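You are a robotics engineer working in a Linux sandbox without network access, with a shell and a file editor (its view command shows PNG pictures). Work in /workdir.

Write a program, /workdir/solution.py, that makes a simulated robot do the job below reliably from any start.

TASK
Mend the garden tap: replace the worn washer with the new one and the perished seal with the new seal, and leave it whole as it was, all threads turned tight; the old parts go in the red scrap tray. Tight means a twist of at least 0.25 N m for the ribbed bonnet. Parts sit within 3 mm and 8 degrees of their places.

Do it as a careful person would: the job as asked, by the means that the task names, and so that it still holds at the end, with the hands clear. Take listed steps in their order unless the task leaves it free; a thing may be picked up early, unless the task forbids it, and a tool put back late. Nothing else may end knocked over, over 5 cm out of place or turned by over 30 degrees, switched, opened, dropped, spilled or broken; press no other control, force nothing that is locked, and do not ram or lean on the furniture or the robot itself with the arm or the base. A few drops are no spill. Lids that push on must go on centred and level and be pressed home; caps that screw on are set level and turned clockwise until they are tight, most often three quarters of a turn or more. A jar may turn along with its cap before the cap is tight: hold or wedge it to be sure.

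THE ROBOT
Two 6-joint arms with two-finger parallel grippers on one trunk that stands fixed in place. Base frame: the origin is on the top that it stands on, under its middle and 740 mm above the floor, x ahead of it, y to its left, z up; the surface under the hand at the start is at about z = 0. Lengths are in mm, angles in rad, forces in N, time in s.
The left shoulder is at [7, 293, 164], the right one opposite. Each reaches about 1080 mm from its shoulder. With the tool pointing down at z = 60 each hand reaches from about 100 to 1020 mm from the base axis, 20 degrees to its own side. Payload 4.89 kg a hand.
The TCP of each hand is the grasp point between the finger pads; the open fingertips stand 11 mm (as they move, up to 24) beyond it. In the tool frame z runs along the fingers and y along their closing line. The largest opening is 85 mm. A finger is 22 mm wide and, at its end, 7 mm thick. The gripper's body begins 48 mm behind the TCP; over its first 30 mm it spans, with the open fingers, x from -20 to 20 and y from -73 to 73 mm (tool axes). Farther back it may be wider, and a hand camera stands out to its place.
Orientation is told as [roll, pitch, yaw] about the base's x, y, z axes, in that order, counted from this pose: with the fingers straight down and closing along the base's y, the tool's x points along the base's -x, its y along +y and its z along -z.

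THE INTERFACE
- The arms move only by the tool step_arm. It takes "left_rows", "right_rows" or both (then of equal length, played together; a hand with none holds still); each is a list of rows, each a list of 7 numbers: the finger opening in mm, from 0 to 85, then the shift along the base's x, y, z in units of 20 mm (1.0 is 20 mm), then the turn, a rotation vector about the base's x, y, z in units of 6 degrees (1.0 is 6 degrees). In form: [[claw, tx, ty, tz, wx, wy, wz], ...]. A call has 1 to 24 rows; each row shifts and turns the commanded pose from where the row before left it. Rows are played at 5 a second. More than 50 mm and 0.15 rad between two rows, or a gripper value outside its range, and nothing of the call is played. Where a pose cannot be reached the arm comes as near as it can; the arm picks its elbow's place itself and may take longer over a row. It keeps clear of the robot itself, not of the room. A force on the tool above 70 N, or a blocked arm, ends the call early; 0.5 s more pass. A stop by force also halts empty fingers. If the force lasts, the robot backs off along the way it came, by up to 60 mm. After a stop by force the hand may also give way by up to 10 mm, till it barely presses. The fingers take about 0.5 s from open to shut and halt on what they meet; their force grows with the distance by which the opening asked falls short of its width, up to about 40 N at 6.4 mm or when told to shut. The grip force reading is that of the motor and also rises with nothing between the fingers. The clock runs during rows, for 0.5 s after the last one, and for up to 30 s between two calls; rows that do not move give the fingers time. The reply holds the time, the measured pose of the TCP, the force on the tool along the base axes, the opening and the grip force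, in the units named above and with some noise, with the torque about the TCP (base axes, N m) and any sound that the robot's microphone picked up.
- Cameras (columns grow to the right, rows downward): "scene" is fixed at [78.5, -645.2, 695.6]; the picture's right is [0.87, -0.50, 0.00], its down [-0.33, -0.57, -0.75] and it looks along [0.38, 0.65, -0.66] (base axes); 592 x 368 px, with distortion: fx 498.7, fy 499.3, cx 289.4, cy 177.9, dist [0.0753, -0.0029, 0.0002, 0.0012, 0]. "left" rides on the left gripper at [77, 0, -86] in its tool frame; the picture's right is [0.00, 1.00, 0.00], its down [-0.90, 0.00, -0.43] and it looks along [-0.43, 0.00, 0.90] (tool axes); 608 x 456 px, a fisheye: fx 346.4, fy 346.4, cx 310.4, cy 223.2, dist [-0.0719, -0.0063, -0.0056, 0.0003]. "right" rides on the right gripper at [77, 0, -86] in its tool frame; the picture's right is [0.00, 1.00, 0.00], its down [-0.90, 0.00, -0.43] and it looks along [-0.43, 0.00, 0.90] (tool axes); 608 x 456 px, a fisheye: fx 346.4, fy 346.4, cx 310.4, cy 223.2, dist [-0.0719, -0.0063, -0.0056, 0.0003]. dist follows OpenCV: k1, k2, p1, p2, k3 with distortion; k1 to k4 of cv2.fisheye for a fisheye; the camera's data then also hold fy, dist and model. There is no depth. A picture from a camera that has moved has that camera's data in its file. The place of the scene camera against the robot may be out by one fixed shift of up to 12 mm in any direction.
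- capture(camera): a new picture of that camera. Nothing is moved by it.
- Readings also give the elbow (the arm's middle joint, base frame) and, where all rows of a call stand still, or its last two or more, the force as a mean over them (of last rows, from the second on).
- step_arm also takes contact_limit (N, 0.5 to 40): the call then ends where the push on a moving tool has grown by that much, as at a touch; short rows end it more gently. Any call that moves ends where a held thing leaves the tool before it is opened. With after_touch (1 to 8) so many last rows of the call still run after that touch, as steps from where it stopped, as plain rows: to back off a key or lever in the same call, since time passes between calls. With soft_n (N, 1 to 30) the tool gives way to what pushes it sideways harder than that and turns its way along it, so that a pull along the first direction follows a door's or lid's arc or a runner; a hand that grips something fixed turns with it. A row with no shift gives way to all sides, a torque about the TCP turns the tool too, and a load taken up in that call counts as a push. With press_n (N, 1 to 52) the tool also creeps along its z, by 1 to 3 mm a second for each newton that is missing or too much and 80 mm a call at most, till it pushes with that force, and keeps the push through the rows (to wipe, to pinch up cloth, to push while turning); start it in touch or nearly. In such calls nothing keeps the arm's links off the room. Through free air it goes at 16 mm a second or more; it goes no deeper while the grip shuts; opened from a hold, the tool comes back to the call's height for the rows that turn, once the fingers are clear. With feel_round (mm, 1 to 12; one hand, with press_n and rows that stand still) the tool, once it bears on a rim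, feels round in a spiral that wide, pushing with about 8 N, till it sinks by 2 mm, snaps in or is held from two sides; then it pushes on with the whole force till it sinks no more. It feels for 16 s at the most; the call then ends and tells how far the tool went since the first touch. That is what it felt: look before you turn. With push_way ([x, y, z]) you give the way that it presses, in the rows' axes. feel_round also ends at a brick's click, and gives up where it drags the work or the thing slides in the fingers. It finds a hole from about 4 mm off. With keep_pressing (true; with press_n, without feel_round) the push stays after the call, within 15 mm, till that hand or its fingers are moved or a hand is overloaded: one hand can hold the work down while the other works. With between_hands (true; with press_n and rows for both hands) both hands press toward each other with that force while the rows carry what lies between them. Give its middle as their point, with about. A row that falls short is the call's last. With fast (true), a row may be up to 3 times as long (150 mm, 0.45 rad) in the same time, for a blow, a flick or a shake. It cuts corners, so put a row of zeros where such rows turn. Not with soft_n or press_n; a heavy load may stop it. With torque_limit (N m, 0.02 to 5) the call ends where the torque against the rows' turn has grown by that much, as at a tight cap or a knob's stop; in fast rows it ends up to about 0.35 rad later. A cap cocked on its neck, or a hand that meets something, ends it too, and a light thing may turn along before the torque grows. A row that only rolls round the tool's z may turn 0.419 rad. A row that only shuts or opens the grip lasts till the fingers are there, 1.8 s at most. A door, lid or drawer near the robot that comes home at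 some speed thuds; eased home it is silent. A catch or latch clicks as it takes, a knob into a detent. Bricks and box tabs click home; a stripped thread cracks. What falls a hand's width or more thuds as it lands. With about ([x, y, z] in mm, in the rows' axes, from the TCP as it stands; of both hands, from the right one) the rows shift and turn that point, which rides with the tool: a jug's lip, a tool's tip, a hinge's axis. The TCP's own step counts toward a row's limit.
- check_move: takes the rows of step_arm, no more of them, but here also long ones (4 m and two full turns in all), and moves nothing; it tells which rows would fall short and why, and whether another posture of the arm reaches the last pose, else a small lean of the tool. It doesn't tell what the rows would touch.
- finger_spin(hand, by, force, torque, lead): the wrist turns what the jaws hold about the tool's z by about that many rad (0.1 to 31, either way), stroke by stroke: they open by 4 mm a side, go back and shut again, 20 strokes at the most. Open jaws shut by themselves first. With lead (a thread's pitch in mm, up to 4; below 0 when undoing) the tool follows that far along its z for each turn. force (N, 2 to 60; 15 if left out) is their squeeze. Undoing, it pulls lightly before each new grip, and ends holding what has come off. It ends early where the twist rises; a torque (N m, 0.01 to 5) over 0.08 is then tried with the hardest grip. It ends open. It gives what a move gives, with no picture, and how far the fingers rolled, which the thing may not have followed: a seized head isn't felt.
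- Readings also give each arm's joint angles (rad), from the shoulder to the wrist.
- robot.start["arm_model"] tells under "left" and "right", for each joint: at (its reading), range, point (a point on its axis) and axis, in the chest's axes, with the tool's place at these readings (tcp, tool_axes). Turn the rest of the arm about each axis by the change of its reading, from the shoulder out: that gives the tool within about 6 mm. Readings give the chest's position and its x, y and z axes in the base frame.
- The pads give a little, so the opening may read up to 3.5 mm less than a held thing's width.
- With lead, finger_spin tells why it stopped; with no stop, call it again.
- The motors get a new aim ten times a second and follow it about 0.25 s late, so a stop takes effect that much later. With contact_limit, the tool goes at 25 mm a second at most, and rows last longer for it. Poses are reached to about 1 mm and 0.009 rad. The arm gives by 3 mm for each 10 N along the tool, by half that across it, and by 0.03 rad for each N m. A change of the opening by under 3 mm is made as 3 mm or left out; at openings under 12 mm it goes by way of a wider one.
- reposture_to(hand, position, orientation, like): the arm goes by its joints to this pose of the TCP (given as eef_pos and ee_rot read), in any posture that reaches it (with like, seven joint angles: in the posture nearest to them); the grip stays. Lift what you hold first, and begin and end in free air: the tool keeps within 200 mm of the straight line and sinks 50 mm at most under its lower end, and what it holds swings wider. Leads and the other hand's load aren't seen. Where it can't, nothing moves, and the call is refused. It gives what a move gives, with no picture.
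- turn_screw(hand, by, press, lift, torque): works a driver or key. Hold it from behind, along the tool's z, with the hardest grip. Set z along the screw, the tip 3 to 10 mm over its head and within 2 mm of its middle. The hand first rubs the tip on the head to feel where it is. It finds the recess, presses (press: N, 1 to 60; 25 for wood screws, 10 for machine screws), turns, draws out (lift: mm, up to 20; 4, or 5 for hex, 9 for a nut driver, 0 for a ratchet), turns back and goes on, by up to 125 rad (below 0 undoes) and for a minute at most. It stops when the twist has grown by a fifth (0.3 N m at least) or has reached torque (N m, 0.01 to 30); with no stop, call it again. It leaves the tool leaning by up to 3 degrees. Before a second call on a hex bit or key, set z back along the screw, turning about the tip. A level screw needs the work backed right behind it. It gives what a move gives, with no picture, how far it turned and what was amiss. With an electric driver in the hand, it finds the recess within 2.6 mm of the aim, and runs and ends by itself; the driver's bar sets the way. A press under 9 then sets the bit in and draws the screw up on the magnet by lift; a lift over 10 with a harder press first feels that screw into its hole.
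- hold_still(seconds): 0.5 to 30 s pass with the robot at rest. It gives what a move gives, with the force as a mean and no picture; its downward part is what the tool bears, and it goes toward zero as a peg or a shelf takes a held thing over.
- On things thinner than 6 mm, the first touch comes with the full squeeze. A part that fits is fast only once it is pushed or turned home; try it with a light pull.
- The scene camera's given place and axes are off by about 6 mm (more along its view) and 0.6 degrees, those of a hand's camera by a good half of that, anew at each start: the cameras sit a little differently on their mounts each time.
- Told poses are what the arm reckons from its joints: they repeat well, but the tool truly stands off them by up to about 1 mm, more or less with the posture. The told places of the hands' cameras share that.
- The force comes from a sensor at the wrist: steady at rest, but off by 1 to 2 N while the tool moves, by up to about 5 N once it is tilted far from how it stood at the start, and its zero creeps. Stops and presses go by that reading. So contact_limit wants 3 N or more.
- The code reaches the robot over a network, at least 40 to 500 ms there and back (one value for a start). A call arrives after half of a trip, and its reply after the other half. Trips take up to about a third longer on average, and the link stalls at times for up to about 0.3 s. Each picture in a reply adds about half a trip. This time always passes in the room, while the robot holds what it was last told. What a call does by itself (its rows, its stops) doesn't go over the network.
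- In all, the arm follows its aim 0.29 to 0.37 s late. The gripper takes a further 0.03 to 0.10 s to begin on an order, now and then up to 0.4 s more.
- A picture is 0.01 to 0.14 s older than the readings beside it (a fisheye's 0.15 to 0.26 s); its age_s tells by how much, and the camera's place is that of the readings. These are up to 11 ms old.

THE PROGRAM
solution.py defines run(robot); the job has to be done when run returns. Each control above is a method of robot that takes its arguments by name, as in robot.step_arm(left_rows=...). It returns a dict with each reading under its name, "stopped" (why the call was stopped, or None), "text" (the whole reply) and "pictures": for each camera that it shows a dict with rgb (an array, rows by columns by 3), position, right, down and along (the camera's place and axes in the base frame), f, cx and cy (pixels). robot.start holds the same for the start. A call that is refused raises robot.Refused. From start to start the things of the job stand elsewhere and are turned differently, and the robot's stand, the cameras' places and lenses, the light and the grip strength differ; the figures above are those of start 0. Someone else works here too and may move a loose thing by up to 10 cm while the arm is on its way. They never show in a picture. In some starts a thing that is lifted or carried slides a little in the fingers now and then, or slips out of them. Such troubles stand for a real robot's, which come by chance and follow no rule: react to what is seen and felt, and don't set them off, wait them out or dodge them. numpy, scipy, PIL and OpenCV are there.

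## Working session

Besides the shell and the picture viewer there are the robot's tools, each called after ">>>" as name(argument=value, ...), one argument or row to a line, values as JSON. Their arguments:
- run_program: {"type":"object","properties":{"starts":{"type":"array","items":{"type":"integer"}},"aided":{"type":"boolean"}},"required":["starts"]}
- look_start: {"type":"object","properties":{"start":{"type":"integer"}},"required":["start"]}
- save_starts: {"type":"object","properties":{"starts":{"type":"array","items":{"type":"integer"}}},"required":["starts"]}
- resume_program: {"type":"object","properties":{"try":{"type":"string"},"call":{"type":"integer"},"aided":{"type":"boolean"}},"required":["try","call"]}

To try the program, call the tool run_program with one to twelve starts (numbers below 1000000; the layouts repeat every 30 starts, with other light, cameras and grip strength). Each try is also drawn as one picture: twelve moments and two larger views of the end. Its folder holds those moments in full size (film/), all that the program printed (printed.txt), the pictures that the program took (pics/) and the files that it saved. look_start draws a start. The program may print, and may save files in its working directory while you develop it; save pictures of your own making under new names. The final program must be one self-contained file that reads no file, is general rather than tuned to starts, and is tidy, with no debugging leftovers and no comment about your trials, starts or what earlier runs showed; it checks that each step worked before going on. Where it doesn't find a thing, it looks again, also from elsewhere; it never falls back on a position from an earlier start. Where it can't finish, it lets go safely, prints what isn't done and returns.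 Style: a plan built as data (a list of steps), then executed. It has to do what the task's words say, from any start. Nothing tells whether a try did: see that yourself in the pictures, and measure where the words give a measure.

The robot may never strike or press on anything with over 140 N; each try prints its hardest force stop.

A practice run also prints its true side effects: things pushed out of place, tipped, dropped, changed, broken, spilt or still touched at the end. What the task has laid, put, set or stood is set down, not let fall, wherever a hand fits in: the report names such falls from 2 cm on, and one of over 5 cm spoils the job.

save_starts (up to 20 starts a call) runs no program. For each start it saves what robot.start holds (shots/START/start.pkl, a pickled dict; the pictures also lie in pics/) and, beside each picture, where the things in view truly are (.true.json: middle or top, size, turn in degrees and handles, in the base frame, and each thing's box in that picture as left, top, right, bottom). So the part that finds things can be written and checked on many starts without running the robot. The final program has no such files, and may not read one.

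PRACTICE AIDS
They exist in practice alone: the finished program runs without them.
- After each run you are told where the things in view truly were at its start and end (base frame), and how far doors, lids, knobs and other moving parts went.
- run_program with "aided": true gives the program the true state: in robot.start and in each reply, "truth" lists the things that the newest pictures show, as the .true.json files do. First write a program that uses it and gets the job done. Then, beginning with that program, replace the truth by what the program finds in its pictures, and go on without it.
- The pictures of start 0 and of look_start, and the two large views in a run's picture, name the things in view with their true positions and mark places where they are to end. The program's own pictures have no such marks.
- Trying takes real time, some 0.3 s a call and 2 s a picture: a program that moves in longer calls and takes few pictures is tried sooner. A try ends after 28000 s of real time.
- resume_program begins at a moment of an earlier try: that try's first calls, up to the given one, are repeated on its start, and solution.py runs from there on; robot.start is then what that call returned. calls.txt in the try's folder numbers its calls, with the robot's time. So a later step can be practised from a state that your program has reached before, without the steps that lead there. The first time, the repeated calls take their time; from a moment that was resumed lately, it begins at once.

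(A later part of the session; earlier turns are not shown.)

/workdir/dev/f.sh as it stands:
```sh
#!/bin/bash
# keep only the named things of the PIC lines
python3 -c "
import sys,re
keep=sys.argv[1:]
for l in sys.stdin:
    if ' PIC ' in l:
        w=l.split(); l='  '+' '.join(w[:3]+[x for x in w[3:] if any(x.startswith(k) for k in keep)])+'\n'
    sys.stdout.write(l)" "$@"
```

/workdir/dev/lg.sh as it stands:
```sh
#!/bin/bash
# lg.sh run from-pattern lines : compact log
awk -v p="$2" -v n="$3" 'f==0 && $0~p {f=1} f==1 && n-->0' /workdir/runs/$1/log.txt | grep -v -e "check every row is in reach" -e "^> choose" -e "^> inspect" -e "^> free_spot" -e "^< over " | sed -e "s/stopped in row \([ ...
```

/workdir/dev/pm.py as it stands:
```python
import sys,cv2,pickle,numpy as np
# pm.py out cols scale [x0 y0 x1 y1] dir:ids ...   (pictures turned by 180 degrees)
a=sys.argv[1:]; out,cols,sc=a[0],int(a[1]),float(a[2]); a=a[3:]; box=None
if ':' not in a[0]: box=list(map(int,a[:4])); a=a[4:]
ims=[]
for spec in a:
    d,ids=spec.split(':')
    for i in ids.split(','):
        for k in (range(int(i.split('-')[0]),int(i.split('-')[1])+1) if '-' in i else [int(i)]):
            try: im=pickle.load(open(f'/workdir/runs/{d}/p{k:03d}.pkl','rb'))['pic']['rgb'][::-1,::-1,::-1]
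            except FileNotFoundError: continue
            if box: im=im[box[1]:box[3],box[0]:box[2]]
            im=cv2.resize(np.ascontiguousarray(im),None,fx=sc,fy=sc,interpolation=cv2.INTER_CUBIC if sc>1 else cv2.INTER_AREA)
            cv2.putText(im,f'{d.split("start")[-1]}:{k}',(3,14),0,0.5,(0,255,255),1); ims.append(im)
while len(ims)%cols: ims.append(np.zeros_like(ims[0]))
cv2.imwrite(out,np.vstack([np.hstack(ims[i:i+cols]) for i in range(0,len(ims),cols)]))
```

>>> run_program(
  starts=[158,161,167,178,159,153,174,164,179,170,155,171],
  aided=true,
)

```text
start 158: the program ran to its end; ended at 646 s after 340 calls; force stops 0; side effects: none; picture: runs/056_start158/film.png
truly, at the start (base frame, mm): new washer middle [48.0, -92.0, 16.0], turned -116.0 degrees; new seal middle [286.0, -181.0, 21.0], turned -78.0 degrees; ribbed bonnet middle [268.0, 0.0, 110.0], turned -90.0 degrees; blue handwheel middle [268.0, 0.0, 152.0], turned -90.0 degrees; perished seal middle [268.0, 0.0, 90.0], turned -90.0 degrees; tap scrap top [288.0, 250.0, 4.0], turned -90.0 degrees; garden tap leaflet middle [534.0, -80.0, 133.0], turned -103.0 degrees; lid middle [678.0, 480.0, 153.0], turned -90.0 degrees; red scrap tray middle [288.0, 250.0, 11.0], turned -90.0 degrees; penetrating oil can middle [678.0, 480.0, 81.0], turned -90.0 degrees; single bobbin block middle [286.0, -181.0, 11.0], turned -78.0 degrees
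truly, at the end (base frame, mm): new seal middle [268.0, 0.0, 90.0], turned -20.0 degrees; ribbed bonnet middle [268.0, 0.0, 110.0], turned 60.0 degrees; blue handwheel middle [269.0, 0.0, 152.0], turned -90.0 degrees; worn washer middle [293.0, 271.0, 20.0], turned 0.0 degrees; perished seal middle [292.0, 220.0, 6.0], turned 121.0 degrees; tap scrap top [292.0, 243.0, 4.0], turned -89.0 degrees; single bobbin block middle [283.0, -182.0, 11.0], turned -78.0 degrees; garden tap leaflet middle [534.0, -80.0, 133.0], turned -103.0 degrees; red scrap tray middle [292.0, 243.0, 11.0], turned -89.0 degrees
The tap is mended.

start 161: the program ran to its end; ended at 534 s after 318 calls; force stops 0; side effects: none; picture: runs/056_start161/film.png
truly, at the start (base frame, mm): new washer middle [53.0, -80.0, 16.0], turned -63.0 degrees; new seal middle [381.0, -150.0, 21.0], turned -93.0 degrees; brass spindle middle [218.0, -50.0, 125.0], turned -90.0 degrees; ribbed bonnet middle [218.0, -50.0, 110.0], turned -90.0 degrees; blue handwheel middle [218.0, -50.0, 152.0], turned -90.0 degrees; perished seal middle [218.0, -50.0, 90.0], turned -90.0 degrees; tap scrap top [238.0, 200.0, 4.0], turned -90.0 degrees; lid middle [628.0, 430.0, 153.0], turned -90.0 degrees; garden tap leaflet middle [579.0, -71.0, 133.0], turned -96.0 degrees; penetrating oil can middle [628.0, 430.0, 81.0], turned -90.0 degrees; single bobbin block middle [381.0, -150.0, 11.0], turned -93.0 degrees
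truly, at the end (base frame, mm): new seal middle [218.0, -50.0, 90.0], turned -16.0 degrees; brass spindle middle [218.0, -49.0, 125.0], turned -90.0 degrees; ribbed bonnet middle [218.0, -50.0, 110.0], turned -61.0 degrees; blue handwheel middle [218.0, -49.0, 152.0], turned -90.0 degrees; worn washer middle [240.0, 226.0, 20.0], turned -1.0 degrees; perished seal middle [243.0, 170.0, 6.0], turned 120.0 degrees; tap scrap top [242.0, 194.0, 4.0], turned -90.0 degrees; single bobbin block middle [386.0, -149.0, 11.0], turned -93.0 degrees; red scrap tray middle [242.0, 194.0, 11.0], turned -90.0 degrees; garden tap leaflet middle [579.0, -71.0, 133.0], turned -96.0 degrees
The tap is mended.

start 167: the program ran to its end; ended at 596 s after 376 calls; force stops 0; side effects: none; picture: runs/056_start167/film.png
truly, at the start (base frame, mm): new washer middle [94.0, -210.0, 16.0], turned -29.0 degrees; new seal middle [220.0, -211.0, 21.0], turned -91.0 degrees; brass spindle middle [218.0, -50.0, 125.0], turned -90.0 degrees; ribbed bonnet middle [218.0, -50.0, 110.0], turned -90.0 degrees; blue handwheel middle [218.0, -50.0, 152.0], turned -90.0 degrees; perished seal middle [218.0, -50.0, 90.0], turned -90.0 degrees; tap scrap top [238.0, 200.0, 4.0], turned -90.0 degrees; garden tap leaflet middle [502.0, -177.0, 133.0], turned -96.0 degrees; lid middle [628.0, 430.0, 153.0], turned -90.0 degrees; steel parts dish middle [598.0, -570.0, 21.0], turned -90.0 degrees
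truly, at the end (base frame, mm): new washer middle [218.0, -50.0, 104.0], turned -118.0 degrees; new seal middle [217.0, -50.0, 90.0], turned -117.0 degrees; ribbed bonnet middle [218.0, -50.0, 110.0], turned 14.0 degrees; blue handwheel middle [218.0, -50.0, 152.0], turned -90.0 degrees; worn washer middle [233.0, 225.0, 20.0], turned -1.0 degrees; perished seal middle [233.0, 172.0, 6.0], turned 44.0 degrees; tap scrap top [234.0, 196.0, 4.0], turned -91.0 degrees; single bobbin block middle [215.0, -205.0, 11.0], turned -91.0 degrees; garden tap leaflet middle [502.0, -177.0, 133.0], turned -96.0 degrees; red scrap tray middle [234.0, 196.0, 11.0], turned -91.0 degrees
put in the new washer: the new washer does not go into its place
The tap is mended.

start 178: the program ran to its end; ended at 611 s after 317 calls; force stops 0; side effects: none; picture: runs/056_start178/film.png
truly, at the start (base frame, mm): new washer middle [184.0, -303.0, 16.0], turned -76.0 degrees; new seal middle [442.0, -105.0, 21.0], turned -52.0 degrees; ribbed bonnet middle [268.0, -50.0, 110.0], turned -90.0 degrees; blue handwheel middle [268.0, -50.0, 152.0], turned -90.0 degrees; perished seal middle [268.0, -50.0, 90.0], turned -90.0 degrees; tap scrap top [288.0, 200.0, 4.0], turned -90.0 degrees; garden tap leaflet middle [619.0, -91.0, 133.0], turned -91.0 degrees; steel parts dish middle [648.0, -570.0, 21.0], turned -90.0 degrees; lid middle [678.0, 430.0, 153.0], turned -90.0 degrees; single bobbin block middle [442.0, -105.0, 11.0], turned -52.0 degrees; penetrating oil can middle [678.0, 430.0, 81.0], turned -90.0 degrees; red scrap tray middle [288.0, 200.0, 11.0], turned -90.0 degrees
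truly, at the end (base frame, mm): new washer middle [268.0, -50.0, 104.0], turned -121.0 degrees; new seal middle [268.0, -50.0, 90.0], turned 8.0 degrees; ribbed bonnet middle [268.0, -50.0, 110.0], turned 160.0 degrees; blue handwheel middle [268.0, -49.0, 152.0], turned -90.0 degrees; worn washer middle [285.0, 234.0, 20.0], turned 0.0 degrees; perished seal middle [287.0, 179.0, 6.0], turned 120.0 degrees; tap scrap top [285.0, 206.0, 4.0], turned -90.0 degrees; single bobbin block middle [447.0, -103.0, 11.0], turned -52.0 degrees; red scrap tray middle [285.0, 206.0, 11.0], turned -90.0 degrees; garden tap leaflet middle [619.0, -91.0, 133.0], turned -91.0 degrees
screw the bonnet on tight: the bonnet slipped out of the fingers
The tap is mended.

start 159: the program ran to its end; ended at 568 s after 343 calls; force stops 0; side effects: none; picture: runs/056_start159/film.png
truly, at the start (base frame, mm): new washer middle [235.0, -278.0, 16.0], turned -43.0 degrees; new seal middle [168.0, -187.0, 21.0], turned -60.0 degrees; brass spindle middle [168.0, -50.0, 125.0], turned -90.0 degrees; ribbed bonnet middle [168.0, -50.0, 110.0], turned -90.0 degrees; blue handwheel middle [168.0, -50.0, 152.0], turned -90.0 degrees; perished seal middle [168.0, -50.0, 90.0], turned -90.0 degrees; tap scrap top [188.0, 200.0, 4.0], turned -90.0 degrees; steel parts dish middle [548.0, -570.0, 21.0], turned -90.0 degrees; garden tap leaflet middle [386.0, -188.0, 133.0], turned -93.0 degrees; lid middle [578.0, 430.0, 153.0], turned -90.0 degrees
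truly, at the end (base frame, mm): new washer middle [167.0, -50.0, 104.0], turned -88.0 degrees; new seal middle [168.0, -50.0, 90.0], turned -124.0 degrees; brass spindle middle [168.0, -50.0, 125.0], turned -90.0 degrees; ribbed bonnet middle [168.0, -50.0, 110.0], turned -44.0 degrees; blue handwheel middle [168.0, -50.0, 152.0], turned -90.0 degrees; worn washer middle [187.0, 230.0, 20.0], turned -75.0 degrees; perished seal middle [186.0, 176.0, 6.0], turned 134.0 degrees; tap scrap top [185.0, 203.0, 4.0], turned -91.0 degrees; single bobbin block middle [171.0, -190.0, 11.0], turned -61.0 degrees; garden tap leaflet middle [386.0, -188.0, 133.0], turned -93.0 degrees; red scrap tray middle [185.0, 203.0, 11.0], turned -91.0 degrees
The tap is mended.

start 153: the program ran to its end; ended at 728 s after 440 calls; force stops 0; side effects: none; picture: runs/056_start153/film.png
truly, at the start (base frame, mm): new washer middle [141.0, -212.0, 16.0], turned 103.0 degrees; new seal middle [321.0, -153.0, 21.0], turned -57.0 degrees; brass spindle middle [218.0, -100.0, 125.0], turned -90.0 degrees; ribbed bonnet middle [218.0, -100.0, 110.0], turned -90.0 degrees; blue handwheel middle [218.0, -100.0, 152.0], turned -90.0 degrees; perished seal middle [218.0, -100.0, 90.0], turned -90.0 degrees; tap scrap top [238.0, 150.0, 4.0], turned -90.0 degrees; garden tap leaflet middle [513.0, -86.0, 133.0], turned -94.0 degrees; steel parts dish middle [598.0, -620.0, 21.0], turned -90.0 degrees; lid middle [628.0, 380.0, 153.0], turned -90.0 degrees
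truly, at the end (base frame, mm): new washer middle [218.0, -100.0, 104.0], turned 31.0 degrees; new seal middle [218.0, -100.0, 90.0], turned -127.0 degrees; brass spindle middle [217.0, -100.0, 125.0], turned -85.0 degrees; ribbed bonnet middle [218.0, -100.0, 110.0], turned 9.0 degrees; blue handwheel middle [217.0, -100.0, 152.0], turned -90.0 degrees; worn washer middle [234.0, 186.0, 20.0], turned 1.0 degrees; perished seal middle [235.0, 131.0, 6.0], turned 120.0 degrees; tap scrap top [234.0, 157.0, 4.0], turned -90.0 degrees; single bobbin block middle [325.0, -155.0, 11.0], turned -56.0 degrees; garden tap leaflet middle [513.0, -86.0, 133.0], turned -94.0 degrees; red scrap tray middle [234.0, 157.0, 11.0], turned -90.0 degrees
screw the bonnet on tight: the bonnet slipped out of the fingers
screw the bonnet on tight: the bonnet slipped out of the fingers
The tap is mended.

start 174: the program ran to its end; ended at 544 s after 306 calls; force stops 0; side effects: none; picture: runs/056_start174/film.png
truly, at the start (base frame, mm): new washer middle [216.0, -247.0, 16.0], turned -41.0 degrees; new seal middle [285.0, -242.0, 21.0], turned -94.0 degrees; brass spindle middle [218.0, -100.0, 125.0], turned -90.0 degrees; ribbed bonnet middle [218.0, -100.0, 110.0], turned -90.0 degrees; blue handwheel middle [218.0, -100.0, 152.0], turned -90.0 degrees; perished seal middle [218.0, -100.0, 90.0], turned -90.0 degrees; tap scrap top [238.0, 150.0, 4.0], turned -90.0 degrees; garden tap leaflet middle [493.0, 18.0, 133.0], turned -98.0 degrees
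truly, at the end (base frame, mm): new washer middle [217.0, -99.0, 104.0], turned -94.0 degrees; new seal middle [219.0, -100.0, 90.0], turned -127.0 degrees; brass spindle middle [217.0, -100.0, 125.0], turned -91.0 degrees; ribbed bonnet middle [218.0, -100.0, 110.0], turned -61.0 degrees; blue handwheel middle [217.0, -100.0, 152.0], turned -89.0 degrees; worn washer middle [242.0, 173.0, 20.0], turned 1.0 degrees; perished seal middle [243.0, 120.0, 6.0], turned 120.0 degrees; tap scrap top [242.0, 143.0, 4.0], turned -89.0 degrees; single bobbin block middle [282.0, -238.0, 11.0], turned -94.0 degrees; garden tap leaflet middle [493.0, 18.0, 133.0], turned -98.0 degrees; red scrap tray middle [242.0, 143.0, 11.0], turned -89.0 degrees
The tap is mended.

start 164: the program ran to its end; ended at 577 s after 354 calls; force stops 0; side effects: none; picture: runs/056_start164/film.png
truly, at the start (base frame, mm): new washer middle [472.0, -76.0, 16.0], turned 128.0 degrees; new seal middle [305.0, -138.0, 21.0], turned -90.0 degrees; brass spindle middle [268.0, 0.0, 125.0], turned -90.0 degrees; ribbed bonnet middle [268.0, 0.0, 110.0], turned -90.0 degrees; blue handwheel middle [268.0, 0.0, 152.0], turned -90.0 degrees; perished seal middle [268.0, 0.0, 90.0], turned -90.0 degrees; tap scrap top [288.0, 250.0, 4.0], turned -90.0 degrees; garden tap leaflet middle [611.0, -72.0, 133.0], turned -87.0 degrees; lid middle [678.0, 480.0, 153.0], turned -90.0 degrees; single bobbin block middle [305.0, -138.0, 11.0], turned -90.0 degrees; penetrating oil can middle [678.0, 480.0, 81.0], turned -90.0 degrees; red scrap tray middle [288.0, 250.0, 11.0], turned -90.0 degrees
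truly, at the end (base frame, mm): new washer middle [267.0, 0.0, 104.0], turned 175.0 degrees; new seal middle [268.0, 0.0, 90.0], turned -166.0 degrees; brass spindle middle [268.0, -1.0, 125.0], turned -90.0 degrees; ribbed bonnet middle [268.0, 0.0, 110.0], turned -61.0 degrees; blue handwheel middle [268.0, -1.0, 152.0], turned -90.0 degrees; worn washer middle [285.0, 284.0, 20.0], turned 0.0 degrees; perished seal middle [285.0, 230.0, 6.0], turned 122.0 degrees; tap scrap top [285.0, 255.0, 4.0], turned -90.0 degrees; single bobbin block middle [303.0, -137.0, 11.0], turned -90.0 degrees; red scrap tray middle [285.0, 255.0, 11.0], turned -90.0 degrees; garden tap leaflet middle [611.0, -72.0, 133.0], turned -87.0 degrees
The tap is mended.

start 179: the program ran to its end; ended at 676 s after 476 calls; force stops 0; side effects: none; picture: runs/056_start179/film.png
truly, at the start (base frame, mm): new washer middle [397.0, -203.0, 16.0], turned 33.0 degrees; new seal middle [238.0, -329.0, 21.0], turned -128.0 degrees; brass spindle middle [218.0, -150.0, 125.0], turned -90.0 degrees; ribbed bonnet middle [218.0, -150.0, 110.0], turned -90.0 degrees; blue handwheel middle [218.0, -150.0, 152.0], turned -90.0 degrees; perished seal middle [218.0, -150.0, 90.0], turned -90.0 degrees; tap scrap top [311.0, -141.0, 4.0], turned 85.0 degrees; garden tap leaflet middle [578.0, -84.0, 133.0], turned -82.0 degrees; lid middle [628.0, 330.0, 153.0], turned -90.0 degrees; steel parts dish middle [598.0, -670.0, 21.0], turned -90.0 degrees; red scrap tray middle [311.0, -141.0, 11.0], turned 85.0 degrees
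truly, at the end (base frame, mm): new washer middle [397.0, -203.0, 16.0], turned 33.0 degrees; new seal middle [229.0, 35.0, 2.0], turned -152.0 degrees; brass spindle middle [312.0, -12.0, 30.0], turned 0.0 degrees; ribbed bonnet middle [333.0, -264.0, 19.0], turned 148.0 degrees; blue handwheel middle [120.0, -111.0, 11.0], turned 0.0 degrees; worn washer middle [310.0, -115.0, 20.0], turned -75.0 degrees; perished seal middle [304.0, -169.0, 6.0], turned 45.0 degrees; tap scrap top [308.0, -144.0, 4.0], turned 86.0 degrees; red scrap tray middle [308.0, -144.0, 11.0], turned 86.0 degrees; single bobbin block middle [235.0, -326.0, 11.0], turned -138.0 degrees; garden tap leaflet middle [578.0, -84.0, 133.0], turned -82.0 degrees
hang the new seal on the neck: the new seal could not be picked up
hang the new seal on the neck: the new seal does not show in the fingers
hang the new seal on the neck: the new seal does not show in the fingers
hang the new seal on the neck: the new seal does not show in the fingers
Not done: hang the new seal on the neck; put in the new washer; lay the new seal on its seat; put the spindle back; screw the bonnet on tight; press the handwheel on; take the hand clear

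start 170: the program ran to its end; ended at 549 s after 343 calls; force stops 0; side effects: none; picture: runs/056_start170/film.png
truly, at the start (base frame, mm): new washer middle [369.0, -137.0, 16.0], turned 108.0 degrees; new seal middle [223.0, -263.0, 21.0], turned -81.0 degrees; ribbed bonnet middle [268.0, -50.0, 110.0], turned -90.0 degrees; blue handwheel middle [268.0, -50.0, 152.0], turned -90.0 degrees; perished seal middle [268.0, -50.0, 90.0], turned -90.0 degrees; tap scrap top [288.0, 200.0, 4.0], turned -90.0 degrees; garden tap leaflet middle [615.0, -90.0, 133.0], turned -84.0 degrees; red scrap tray middle [288.0, 200.0, 11.0], turned -90.0 degrees; lid middle [678.0, 430.0, 153.0], turned -90.0 degrees
truly, at the end (base frame, mm): new washer middle [268.0, -50.0, 104.0], turned -162.0 degrees; new seal middle [268.0, -50.0, 90.0], turned -38.0 degrees; ribbed bonnet middle [268.0, -50.0, 110.0], turned -53.0 degrees; blue handwheel middle [268.0, -50.0, 152.0], turned -90.0 degrees; worn washer middle [291.0, 222.0, 20.0], turned -29.0 degrees; perished seal middle [294.0, 167.0, 6.0], turned 121.0 degrees; tap scrap top [292.0, 194.0, 4.0], turned -89.0 degrees; single bobbin block middle [221.0, -264.0, 11.0], turned -80.0 degrees; red scrap tray middle [292.0, 194.0, 11.0], turned -89.0 degrees; garden tap leaflet middle [615.0, -90.0, 133.0], turned -84.0 degrees
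hang the new seal on the neck: the new seal slipped out of the fingers
The tap is mended.

start 155: the program ran to its end; ended at 524 s after 318 calls; force stops 0; side effects: none; picture: runs/056_start155/film.png
truly, at the start (base frame, mm): new washer middle [347.0, -120.0, 16.0], turned 162.0 degrees; new seal middle [209.0, -248.0, 21.0], turned -114.0 degrees; brass spindle middle [268.0, -100.0, 125.0], turned -90.0 degrees; ribbed bonnet middle [268.0, -100.0, 110.0], turned -90.0 degrees; blue handwheel middle [268.0, -100.0, 152.0], turned -90.0 degrees; perished seal middle [268.0, -100.0, 90.0], turned -90.0 degrees; tap scrap top [288.0, 150.0, 4.0], turned -90.0 degrees; garden tap leaflet middle [566.0, -129.0, 133.0], turned -107.0 degrees; lid middle [678.0, 380.0, 153.0], turned -90.0 degrees; penetrating oil can middle [678.0, 380.0, 81.0], turned -90.0 degrees; red scrap tray middle [288.0, 150.0, 11.0], turned -90.0 degrees
truly, at the end (base frame, mm): new washer middle [268.0, -99.0, 104.0], turned -138.0 degrees; new seal middle [268.0, -100.0, 90.0], turned -75.0 degrees; brass spindle middle [267.0, -99.0, 125.0], turned -90.0 degrees; ribbed bonnet middle [268.0, -100.0, 110.0], turned -58.0 degrees; blue handwheel middle [267.0, -99.0, 152.0], turned -90.0 degrees; worn washer middle [291.0, 186.0, 20.0], turned -45.0 degrees; perished seal middle [290.0, 132.0, 6.0], turned 60.0 degrees; tap scrap top [291.0, 155.0, 4.0], turned -90.0 degrees; single bobbin block middle [208.0, -249.0, 11.0], turned -114.0 degrees; garden tap leaflet middle [566.0, -129.0, 133.0], turned -107.0 degrees; red scrap tray middle [291.0, 155.0, 11.0], turned -90.0 degrees
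The tap is mended.

start 171: the program ran to its end; ended at 691 s after 334 calls; force stops 0; side effects: none; picture: runs/056_start171/film.png
truly, at the start (base frame, mm): new washer middle [247.0, -236.0, 16.0], turned -34.0 degrees; new seal middle [262.0, -102.0, 21.0], turned -108.0 degrees; brass spindle middle [218.0, 50.0, 125.0], turned -90.0 degrees; ribbed bonnet middle [218.0, 50.0, 110.0], turned -90.0 degrees; blue handwheel middle [218.0, 50.0, 152.0], turned -90.0 degrees; perished seal middle [218.0, 50.0, 90.0], turned -90.0 degrees; tap scrap top [238.0, 300.0, 4.0], turned -90.0 degrees; lid middle [628.0, 530.0, 153.0], turned -90.0 degrees; penetrating oil can middle [628.0, 530.0, 81.0], turned -90.0 degrees; garden tap leaflet middle [487.0, 31.0, 133.0], turned -97.0 degrees; single bobbin block middle [262.0, -102.0, 11.0], turned -108.0 degrees
truly, at the end (base frame, mm): new seal middle [218.0, 50.0, 90.0], turned 153.0 degrees; ribbed bonnet middle [218.0, 50.0, 110.0], turned -92.0 degrees; blue handwheel middle [218.0, 51.0, 152.0], turned -90.0 degrees; worn washer middle [236.0, 332.0, 20.0], turned -18.0 degrees; perished seal middle [236.0, 277.0, 6.0], turned 133.0 degrees; tap scrap top [234.0, 303.0, 4.0], turned -93.0 degrees; single bobbin block middle [267.0, -102.0, 11.0], turned -108.0 degrees; garden tap leaflet middle [487.0, 31.0, 133.0], turned -97.0 degrees; red scrap tray middle [234.0, 303.0, 11.0], turned -93.0 degrees
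unscrew the bonnet: the bonnet slipped out of the fingers
unscrew the bonnet: the bonnet slipped out of the fingers
The tap is mended.
```

```bash
cd /workdir && dev/lg.sh 056_start158 '> pinch_old_seal' 34 200 | dev/f.sh perseal tray
```

```text
> pinch_old_seal [] 
  #159 step16 t297 [269.2,-11.7,140.6] [-0.003,0.44,-0.002] F [0.7,1.3,-0.6] Tz 0.06 w 44.5  
  #160 step2 t299 [270.2,-11.1,139.5] [-0.003,0.44,-0.002] F [0.7,1.2,-0.5] Tz 0.04 w 44.5  
  #161 step2 t300 [269.1,-11.7,139.5] [-0.003,0.438,-0.002] F [0.5,0.9,-0.6] Tz 0.01 w 44.5  
  #162 step9 t302 [269.4,-11.5,126.6] [-0.003,0.44,-0.002] F [0.5,1.4,-0.1] Tz 0.07 w 44.5 {cl: 3.0} ['TOUCH 8l']
  #163 step2 t304 [270.7,-12.0,129.5] [-0.003,0.438,-0.002] F [0.4,1.2,-0.7] Tz 0.03 w 44.5  
> grasp ['old seal'] 
  #164 step2 t306 [270.9,-13.3,129.5] [-0.01,0.438,-0.005] F [0.8,-2.9,0.0] Tz 0.04 w 3.9  
< grasp True
  #165 step3 t307 [270.9,-11.4,135.4] [-0.004,0.44,-0.002] F [0.9,1.4,-0.7] Tz 0.07 w 3.5  
  #166 step3 t309 [270.4,-10.2,155.7] [-0.004,0.438,-0.002] F [0.8,1.4,-0.7] Tz 0.06 w 3.5  
> put_in_tray [-24.0] 
> over [[288.78,225.68,4.0]] 
< choose [278.13,238.6,31.5,3.67,0.23,-0.37]
  #168 step24 t315 [277.5,201.3,159.9] [-0.197,0.25,3.101] F [-0.3,-0.1,0.0] Tz -0.03 w 3.5  
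  #169 step5 t317 [277.9,238.5,160.7] [-0.014,0.438,-2.62] F [-0.1,-0.1,0.2] Tz -0.02 w 3.5  
  #170 PIC 20 perseal[288,226,133]/13 tray[288,250,11]
  #172 step24 t324 [288.0,247.6,311.3] [~,0.408] F [0.4,0.5,-0.5] Tz -0.04 w 3.5  
  #173 step4 t325 [289.1,249.4,330.0] [~,0.0] F [0.3,0.4,-0.7] Tz -0.05 w 3.5  
  #174 PIC 21 perseal[299,266,304]/24 tray[288,250,11]
> set_down [[278.13,238.6,31.5,3.67,0.23,-0.37],'tray'] 
  #175 step24 t332 [279.4,240.4,178.7] [-0.169,0.352,-3.055] F [-0.2,0.5,0.8] Tz -0.06 w 3.5  
  #176 step6 t334 [278.1,238.6,53.7] [-0.007,0.437,-2.619] F [0.0,0.8,1.1] Tz -0.07 w 3.5  
  #177 step13 t337 [278.3,238.9,30.4] [-0.007,0.437,-2.619] F [0.0,0.4,1.7] Tz -0.04 w 3.1 {cl: 3.0} ['TOUCH 10']
> release ['tray'] 
  #178 step2 t338 [278.2,238.9,30.5] [-0.007,0.437,-2.619] F [0.2,0.0,1.9] Tz -0.04 w 17.9  
  #179 step2 t340 [278.0,238.8,50.2] [-0.007,0.437,-2.619] F [-0.5,0.5,0.9] Tz -0.08 w 17.9  
  #180 step9 t342 [288.2,226.1,120.0] [~,-2.618] F [0.5,0.6,0.2] Tz -0.04 w 17.9  
> sight ['old seal'] 
  #181 PIC 22 perseal[292,220,6] tray[292,243,11]
```

```bash
cd /workdir && dev/lg.sh 056_start179 '> hang_new_seal' 400 190 | dev/f.sh newseal block | grep -v -e '^> study' -e '^< study' -e '^> search' -e '^< search' -e 'w 70\.' -e 'w 69\.' | head -130
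```

```text
> hang_new_seal [] 
> take_new_seal [] 
> find_new_seal [] 
  #180 step1 t290 [308.4,-165.5,155.6] [~,2.358] F [0.5,-0.2,-0.5] Tz -0.02 w 18.1  
  #183 PIC 23 newseal[238,-328,22]/7 block[235,-329,11]
  #186 PIC 24 newseal[238,-328,22]/7 block[235,-329,11]
  #189 PIC 25 newseal[238,-328,22]/7 block[235,-329,11]
   AT new seal bench [ 238.27 -328.11   24.1 ] tilt 7 way 24 [sc 1.00 al 1.00 seen 1.00 ov 0.77]
< find_new_seal -2.3
> take_by_wall ['new seal',-2.3] 
< choose [230.72,-333.57,47.82,-0.99,-0.09,0.17]
  #191 step12 t303 [230.0,-333.9,68.0] [-0.196,0.019,-0.998] F [0.7,-0.1,0.3] Tz 0.02 w 18.3  
  #192 step2 t304 [231.3,-333.7,68.2] [-0.196,0.019,-0.998] F [1.1,0.2,0.6] Tz 0.01 w 18.3  
  #193 step2 t305 [230.8,-333.0,67.6] [-0.196,0.019,-0.998] F [0.8,0.4,0.2] Tz 0.01 w 18.3  
  #194 step17 t308 [231.2,-333.1,47.7] [-0.196,0.019,-0.998] F [1.1,-0.1,1.2] Tz 0.01 w 18.3 {cl: 3.0} ['TOUCH 12']
  #195 step1 t309 [231.2,-333.1,47.7] [-0.196,0.019,-0.998] F [1.4,-0.1,1.0] Tz 0.02 w 18.3  
> grasp ['new seal'] 
  #196 step2 t310 [231.2,-333.1,47.7] [-0.196,0.019,-0.998] F [1.2,-0.1,0.2] Tz 0.0 w 0.0  
  #197 step2 t311 [231.3,-333.1,47.8] [-0.196,0.019,-0.998] F [0.9,0.0,0.4] Tz 0.0 w 18.1  
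< grasp False
< take_by_wall False
> find_new_seal [] 
  #198 step3 t313 [230.5,-334.0,155.6] [-0.19,0.021,-0.996] F [1.3,0.0,-0.1] Tz -0.03 w 18.1  
  #201 PIC 26 newseal[236,-329,22]/5 block[234,-330,11]
  #204 PIC 27 newseal[236,-329,22]/5 block[234,-330,11]
  #207 PIC 28 newseal[236,-329,22]/5 block[234,-330,11]
   AT new seal bench [ 236.   -329.02   24.  ] tilt 5 way 23 [sc 1.00 al 1.00 seen 1.00 ov 0.77]
< find_new_seal -2.25
> take_by_wall ['new seal',-2.25] 
< choose [226.47,-328.21,47.68,-1.47,-0.09,0.18]
  #209 step24 t328 [229.7,-327.3,155.6] [-0.209,0.007,-1.057] F [1.0,-0.1,0.1] Tz -0.03 w 18.3  
  #210 step6 t330 [225.5,-328.1,67.4] [-0.192,-0.077,-1.457] F [0.4,-0.2,0.3] Tz 0.02 w 18.3  
  #211 step2 t331 [226.8,-327.9,67.5] [-0.19,-0.077,-1.456] F [0.6,-0.1,0.2] Tz -0.01 w 18.3  
  #212 step2 t332 [226.3,-328.7,67.3] [-0.19,-0.077,-1.456] F [0.6,-0.2,0.2] Tz -0.02 w 18.3  
  #213 step17 t335 [226.7,-328.7,47.9] [-0.19,-0.075,-1.456] F [0.9,-0.2,1.7] Tz -0.02 w 18.3 {cl: 3.0} ['TOUCH 11']
  #214 step1 t336 [226.8,-328.6,48.1] [-0.19,-0.077,-1.456] F [0.9,-0.1,0.8] Tz -0.02 w 18.3  
> grasp ['new seal'] 
  #215 step2 t337 [226.7,-328.6,48.1] [-0.19,-0.077,-1.456] F [0.8,0.1,0.4] Tz -0.01 w 0.0  
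  #216 step2 t339 [226.8,-328.6,48.1] [-0.19,-0.077,-1.456] F [0.7,-0.1,0.6] Tz -0.02 w 18.1  
< grasp False
< take_by_wall False
> find_new_seal [] 
  #217 step3 t340 [226.4,-327.9,156.0] [-0.189,-0.077,-1.456] F [1.1,-0.2,-0.3] Tz -0.04 w 18.1  
  #220 PIC 29 newseal[235,-330,21] block[234,-330,11]
  #223 PIC 30 newseal[235,-330,21] block[234,-330,11]
  #226 PIC 31 newseal[235,-330,21] block[234,-330,11]
   AT new seal bench [ 235.35 -329.57   23.27] tilt 2 way 30 [sc 1.00 al 1.00 seen 1.00 ov 0.78]
< find_new_seal -2.25
> raise_new_seal [] 
> fetch ['worn washer'] 
> pick_up ['worn washer'] 
< choose [313.92,-111.29,48.5,-1.05,0.0,0.0]
  #228 step24 t354 [314.0,-111.1,156.1] [~,-1.049] F [0.7,-0.3,0.2] Tz -0.01 w 23.9  
  #229 step3 t356 [313.9,-111.8,109.2] [~,-1.049] F [0.8,0.0,0.3] Tz 0.0 w 23.9  
> sight ['worn washer'] 
  #230 PIC 32 newseal[235,-330,21] block[234,-330
< sight True
   AT worn washer tray [ 310.4  -115.07   20.5 ] tilt 0 way 0 [sc 0.98 al 1.00 seen 0.90 ov 0.92]
  #231 step2 t357 [310.8,-115.1,73.1] [~,-1.049] F [1.0,0.3,0.6] Tz 0.02 w 23.9  
  #232 step8 t359 [310.5,-115.0,48.8] [~,-1.049] F [1.1,0.1,0.6] Tz 0.01 w 23.9 {cl: 4.0} 
> grasp ['worn washer'] 
  #233 step2 t361 [310.5,-115.0,48.8] [~,-1.049] F [0.6,0.1,0.5] Tz -0.01 w 7.6  
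< grasp True
< pick_up True
> find_new_seal [] 
  #234 step3 t362 [310.3,-115.0,178.4] [~,-1.049] F [0.8,-0.2,-0.1] Tz -0.03 w 7.6  
  #236 step9 t365 [269.2,-311.7,178.0] [-0.119,-0.178,-2.081] F [0.8,0.3,-0.1] Tz 0.0 w 7.6  
  #237 PIC 33 newseal[235,-330,21] block[234,-330,11]
  #239 step7 t367 [269.2,-311.5,178.3] [-0.096,0.185,-0.009] F [0.7,0.1,-0.3] Tz -0.02 w 7.6  
  #240 PIC 34 newseal[235,-330,21] block[234,-330,11]
  #242 step7 t369 [268.8,-312.1,177.9] [0.213,-0.012,2.093] F [0.8,0.1,-0.2] Tz 0.0 w 7.6  
  #243 PIC 35 newseal[235,-330,21] block[234,-330,11]
   AT new seal bench [ 235.25 -329.64   22.36] tilt 3 way 30 [sc 1.00 al 1.00 seen 1.00 ov 0.72]
< find_new_seal -2.25
> over [[235.25,-329.64,22.0]] 
< choose [243.54,-325.36,65.82,-0.0,-0.1,0.19]
  #245 step16 t375 [243.1,-325.8,178.6] [-0.094,0.19,-0.007] F [1.3,-0.1,-0.2] Tz -0.01 w 7.6  
> set_down [[243.54,-325.36,65.82,-0.0,-0.1,0.19],'bench'] 
  #246 step3 t377 [244.0,-326.0,87.8] [-0.099,0.189,-0.009] F [0.4,-0.1,0.2] Tz 0.01 w 7.6  
  #247 step13 t379 [243.9,-326.0,66.9] [-0.099,0.191,-0.009] F [1.0,0.0,0.7] Tz -0.01 w 7.6 {cl: 3.0} ['TOUCH 8l']
> release ['bench'] 
  #248 step2 t380 [243.9,-326.0,66.8] [-0.099,0.191,-0.009] F [0.7,0.2,0.1] Tz -0.01 w 23.7  
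  #249 step3 t381 [243.7,-325.8,87.1] [-0.099,0.189,-0.009] F [1.0,-0.2,0.3] Tz -0.06 w 23.7  
< choose [238.4,-328.01,37.63,0.37,-0.1,0.19]
< choose [230.98,-333.72,45.45,-0.94,-0.1,0.19]
  #252 step8 t384 [238.2,-327.2,82.8] [-0.023,0.207,0.365] F [0.9,0.0,0.3] Tz 0.02 w 46.3  
  #253 step2 t385 [238.5,-328.7,82.7] [-0.023,0.206,0.365] F [0.9,-0.2,0.1] Tz 0.01 w 46.3  
  #254 step2 t386 [239.1,-328.0,82.8] [-0.023,0.206,0.363] F [0.7,-0.2,0.1] Tz 0.0 w 46.3  
  #255 step11 t389 [238.5,-327.7,37.3] [-0.023,0.207,0.365] F [0.7,-0.1,0.2] Tz 0.01 w 46.3 {cl: 4.0} 
  #256 step3 t391 [238.5,-327.8,37.3] [-0.023,0.207,0.363] F [0.6,-0.2,0.4] Tz 0.01 w 36.8  
  #257 step3 t392 [238.5,-327.7,41.5] [-0.023,0.206,0.365] F [0.9,-0.3,0.1] Tz -0.03 w 36.8  
  #258 step4 t394 [241.5,-325.3,41.5] [-0.023,0.206,0.365] F [0.6,-0.3,-0.4] Tz -0.01 w 36.8  
  #259 step2 t395 [241.5,-325.3,41.5] [-0.023,0.206,0.363] F [0.3,-0.5,-0.6] Tz -0.02 w 44.0  
  #260 step3 t396 [241.6,-325.0,86.8] [-0.023,0.206,0.363] F [0.8,0.2,-0.3] Tz -0.02 w 44.0  
< raise_new_seal True
STATE after raise_new_seal call 260
> scrap_worn_washer [] 
> fetch ['worn washer'] 
> pick_up ['worn washer'] 
< choose [239.21,-328.45,66.06,0.52,-0.1,0.19]
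  #262 step3 t398 [239.2,-328.1,126.5] [0.014,0.208,0.527] F [0.7,0.2,-0.3] Tz -0.04 w 23.9  
> sight ['worn washer'] 
  #263 PIC 36 newseal[238,-327,22]/10 block[234,-330,11]
< sight True
   AT worn washer bench [ 235.57 -330.43   38.5 ] tilt 0 way 0 [sc 0.98 al 1.00 seen 1.00 ov 0.94]
  #264 step2 t399 [239.4,-327.9,91.0] [0.01,0.209,0.525] F [0.7,0.0,0.3] Tz 0.0 w 23.9  
  #265 step2 t400 [239.4,-328.0,91.1] [0.009,0.209,0.525] F [0.5,0.1,0.5] Tz 0.01 w 23.9  
  #266 step2 t401 [239.5,-329.7,90.7] [0.009,0.209,0.525] F [0.8,0.2,0.2] Tz 0.01 w 23.9  
  #267 step8 t403 [239.3,-329.7,66.2] [0.009,0.209,0.525] F [0.6,0.1,0.3] Tz 0.0 w 23.9 {cl: 4.0} 
> grasp ['worn washer'] 
  #268 step2 t405 [239.3,-329.7,66.1] [0.009,0.209,0.525] F [0.4,0.1,0.3] Tz 0.01 w 7.6  
< grasp True
< pick_up True
> put_in_tray [30.0] 
> over [[313.56,-111.25,4.0]] 
< choose [317.16,-111.25,48.11,0.0,0.0,0.21]
  #270 step10 t407 [317.6,-111.9,178.8] [-0.001,0.21,0.0] F [0.5,-0.8,-0.5] Tz -0.03 w 7.6  
  #271 PIC 37 newseal[237,-328,22]/9 block[234
> over [[310.11,-115.61,4.0]] 
< choose [313.7,-115.61,48.11,0.0,0.0,0.21]
  #273 step2 t409 [314.2,-116.5,178.5] [-0.002,0.21,0.0] F [0.6,0.0,-0.1] Tz -0.01 w 7.6  
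  #274 PIC 38 newseal[237,-328,22]/9 block[234,-
> set_down [[313.7,-115.61,48.11,0.0,0.0,0.21],'tray'] 
  #275 step3 t410 [313.3,-115.9,70.1] [-0.001,0.21,0.0] F [0.8,0.1,0.0] Tz 0.02 w 7.6  
  #276 step12 t412 [313.1,-116.1,48.2] [-0.001,0.21,0.0] F [0.7,0.1,1.0] Tz 0.02 w 7.6 {cl: 3.0} ['TOUCH 8l']
> release ['tray'] 
  #277 step2 t414 [313.1,-116.1,48.1] [-0.001,0.21,0.0] F [1.0,-0.2,0.4] Tz 0.02 w 23.7  
  #278 step3 t415 [313.1,-116.0,69.4] [-0.001,0.21,0.0] F [0.6,-0.2,-0.6] Tz -0.01 w 23.7  
  #279 step3 t416 [310.3,-115.8,119.9] [~,0.0] F [0.9,0.1,0.0] Tz -0.03 w 23.7  
> sight ['worn washer'] 
```

```bash
cd /workdir && dev/lg.sh 056_start179 '#279 step' 400 170 | dev/f.sh newseal | grep -v -e '^> study' -e '^< study' -e '^> search' -e '^< search' -e 'w 70\.' -e 'w 69\.' -e 'find_new' | grep -e take_by -e grasp -e AT -e choose -e PIC -e '<!' -e hang -e 'w [2-6]\.' -e raise_new| tail -75
```

```text
< grasp True
< choose [314.12,-115.18,48.4,0.0,0.0,0.21]
  #348 PIC 51 newseal[237,-329,22]/9
  #354 PIC 52 newseal[237,-329,22]/9
   AT worn washer tray [ 309.08 -115.21   20.5 ] tilt 0 way 0 [sc 0.98 al 1.00 seen 0.96 ov 0.91]
STATE after scrap_worn_washer call 354
  #358 PIC 53 newseal[237,-329,22]/9
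  #361 PIC 54 newseal[237,-329,22]/9
  #364 PIC 55 newseal[237,-329,22]/9
   AT new seal bench [ 236.98 -328.59   23.86] tilt 9 way 10 [sc 1.00 al 1.00 seen 1.00 ov 0.77]
> take_by_wall ['new seal',-0.59] 
< choose [227.54,-329.04,47.56,-1.38,-0.09,0.18]
> grasp ['new seal'] 
< grasp False
< take_by_wall False
<! take_new_seal Trouble('the new seal could not be picked up')
<! hang_new_seal Trouble('the new seal could not be picked up')
> hang_new_seal [] 
  #378 PIC 56 newseal[236,-328,22]/10
  #381 PIC 57 newseal[236,-328,22]/10
  #384 PIC 58 newseal[236,-328,22]/10
   AT new seal bench [ 235.9  -328.4    24.09] tilt 9 way 15 [sc 1.00 al 1.00 seen 1.00 ov 0.76]
> take_by_wall ['new seal',-2.32] 
< choose [227.91,-319.55,47.77,1.08,-0.09,0.18]
> grasp ['new seal'] 
< grasp False
< take_by_wall False
  #396 PIC 59 newseal[232,-326,22]/10
  #399 PIC 60 newseal[232,-326,22]/10
  #402 PIC 61 newseal[232,-326,22]/10
   AT new seal bench [ 232.63 -325.87   23.55] tilt 9 way 78 [sc 1.00 al 1.00 seen 1.00 ov 0.76]
> take_by_wall ['new seal',-2.15] 
< choose [240.02,-337.13,47.19,0.21,-0.1,0.19]
> grasp ['new seal'] 
  #410 step2 t587 [240.5,-336.7,48.3] [-0.062,0.206,0.199] F [0.9,-0.2,2.2] Tz -0.01 w 3.2  
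< grasp True
  #411 step5 t588 [239.4,-336.4,72.8] [-0.062,0.206,0.199] F [0.4,0.1,-0.4] Tz 0.0 w 3.2  
< take_by_wall True
  #412 step9 t591 [221.0,-155.5,157.8] [-0.271,0.126,-0.063] F [0.6,0.3,0.1] Tz -0.01 w 3.2  
  #413 PIC 62 newseal[226,-146,131]/13
<! hang_new_seal Trouble('the new seal does not show in the fingers')
  #414 step1 t592 [221.1,-155.7,159.4] [-0.271,0.126,-0.063] F [0.3,0.3,-0.2] Tz 0.0 w 3.2  
< choose [244.45,39.87,25.25,1.57,-0.15,0.08]
  #416 step13 t596 [243.5,40.2,159.7] [0.079,0.147,1.576] F [0.4,-0.2,-0.2] Tz -0.02 w 3.2  
  #417 PIC 63 newseal[225,45,137]/7
  #418 step3 t597 [244.3,39.4,46.6] [0.077,0.147,1.574] F [0.5,0.3,0.2] Tz -0.01 w 3.2  
  #419 step12 t599 [244.2,39.6,26.9] [0.077,0.147,1.574] F [0.6,0.0,0.2] Tz 0.0 w 3.2 {cl: 3.0} ['TOUCH 7l']
> hang_new_seal [] 
  #425 PIC 64 newseal[225,45,2]
  #428 PIC 65 newseal[225,45,2]
  #431 PIC 66 newseal[225,45,2]
   AT new seal bench [225.23  44.89   3.62] tilt 1 way -129 [sc 1.00 al 1.00 seen 1.00 ov 0.83]
> take_by_wall ['new seal',0.0] 
< choose [235.13,54.79,27.8,-0.79,0.0,0.0]
> grasp ['new seal'] 
< grasp True
< take_by_wall True
  #441 PIC 67 newseal[219,-151,128]/19
<! hang_new_seal Trouble('the new seal does not show in the fingers')
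< choose [228.67,50.78,22.22,0.0,-0.01,0.0]
  #445 PIC 68 newseal[229,36,138]/1
> hang_new_seal [] 
  #453 PIC 69 newseal[229,36,2]
  #456 PIC 70 newseal[229,36,2]
  #459 PIC 71 newseal[229,36,2]
   AT new seal bench [228.77  36.17   3.97] tilt 0 way 150 [sc 1.00 al 1.00 seen 1.00 ov 0.83]
> take_by_wall ['new seal',0.0] 
< choose [238.67,26.27,28.16,0.79,0.0,0.0]
> grasp ['new seal'] 
< grasp True
< take_by_wall True
  #468 PIC 72 newseal[218,-148,128]/20
<! hang_new_seal Trouble('the new seal does not show in the fingers')
< choose [215.53,28.0,21.82,-1.05,0.01,-0.01]
  #472 PIC 73 newseal[228,35,138]/1
```

```bash
cd /workdir && python dev/pm.py v/a.png 3 0.7 056_start179:62,67,72 && for d in runs/056_*; do echo $d $(grep -A12 '> hang_new_seal' $d/log.txt >/dev/null; awk '/< take_by_wall True/{f=1} f&&/PIC/{print; f=0}' $d/log.txt | dev/f.sh newseal | tr '\n' ' '); done
```

```text
runs/056_start153 #203 PIC 26 newseal[218,-98,129]/18
runs/056_start155 #194 PIC 26 newseal[268,-96,129]/16
runs/056_start158 #199 PIC 26 newseal[268,2,128]/19
runs/056_start159 #218 PIC 27 newseal[167,-48,130]/16
runs/056_start161 #201 PIC 26 newseal[218,-52,129]/20
runs/056_start164 #202 PIC 26 newseal[267,-3,129]/19
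runs/056_start167 #199 PIC 26 newseal[217,-52,129]/14
runs/056_start170 #199 PIC 26 newseal[230,57,12]/17 #234 PIC 35 newseal[268,-53,128]/20
runs/056_start171 #217 PIC 28 newseal[219,52,129]/15
runs/056_start174 #198 PIC 26 newseal[217,-101,129]/17
runs/056_start178 #199 PIC 26 newseal[268,-53,129]/17
runs/056_start179 #413 PIC 62 newseal[226,-146,131]/13 #441 PIC 67 newseal[219,-151,128]/19 #468 PIC 72 newseal[218,-148,128]/20
```

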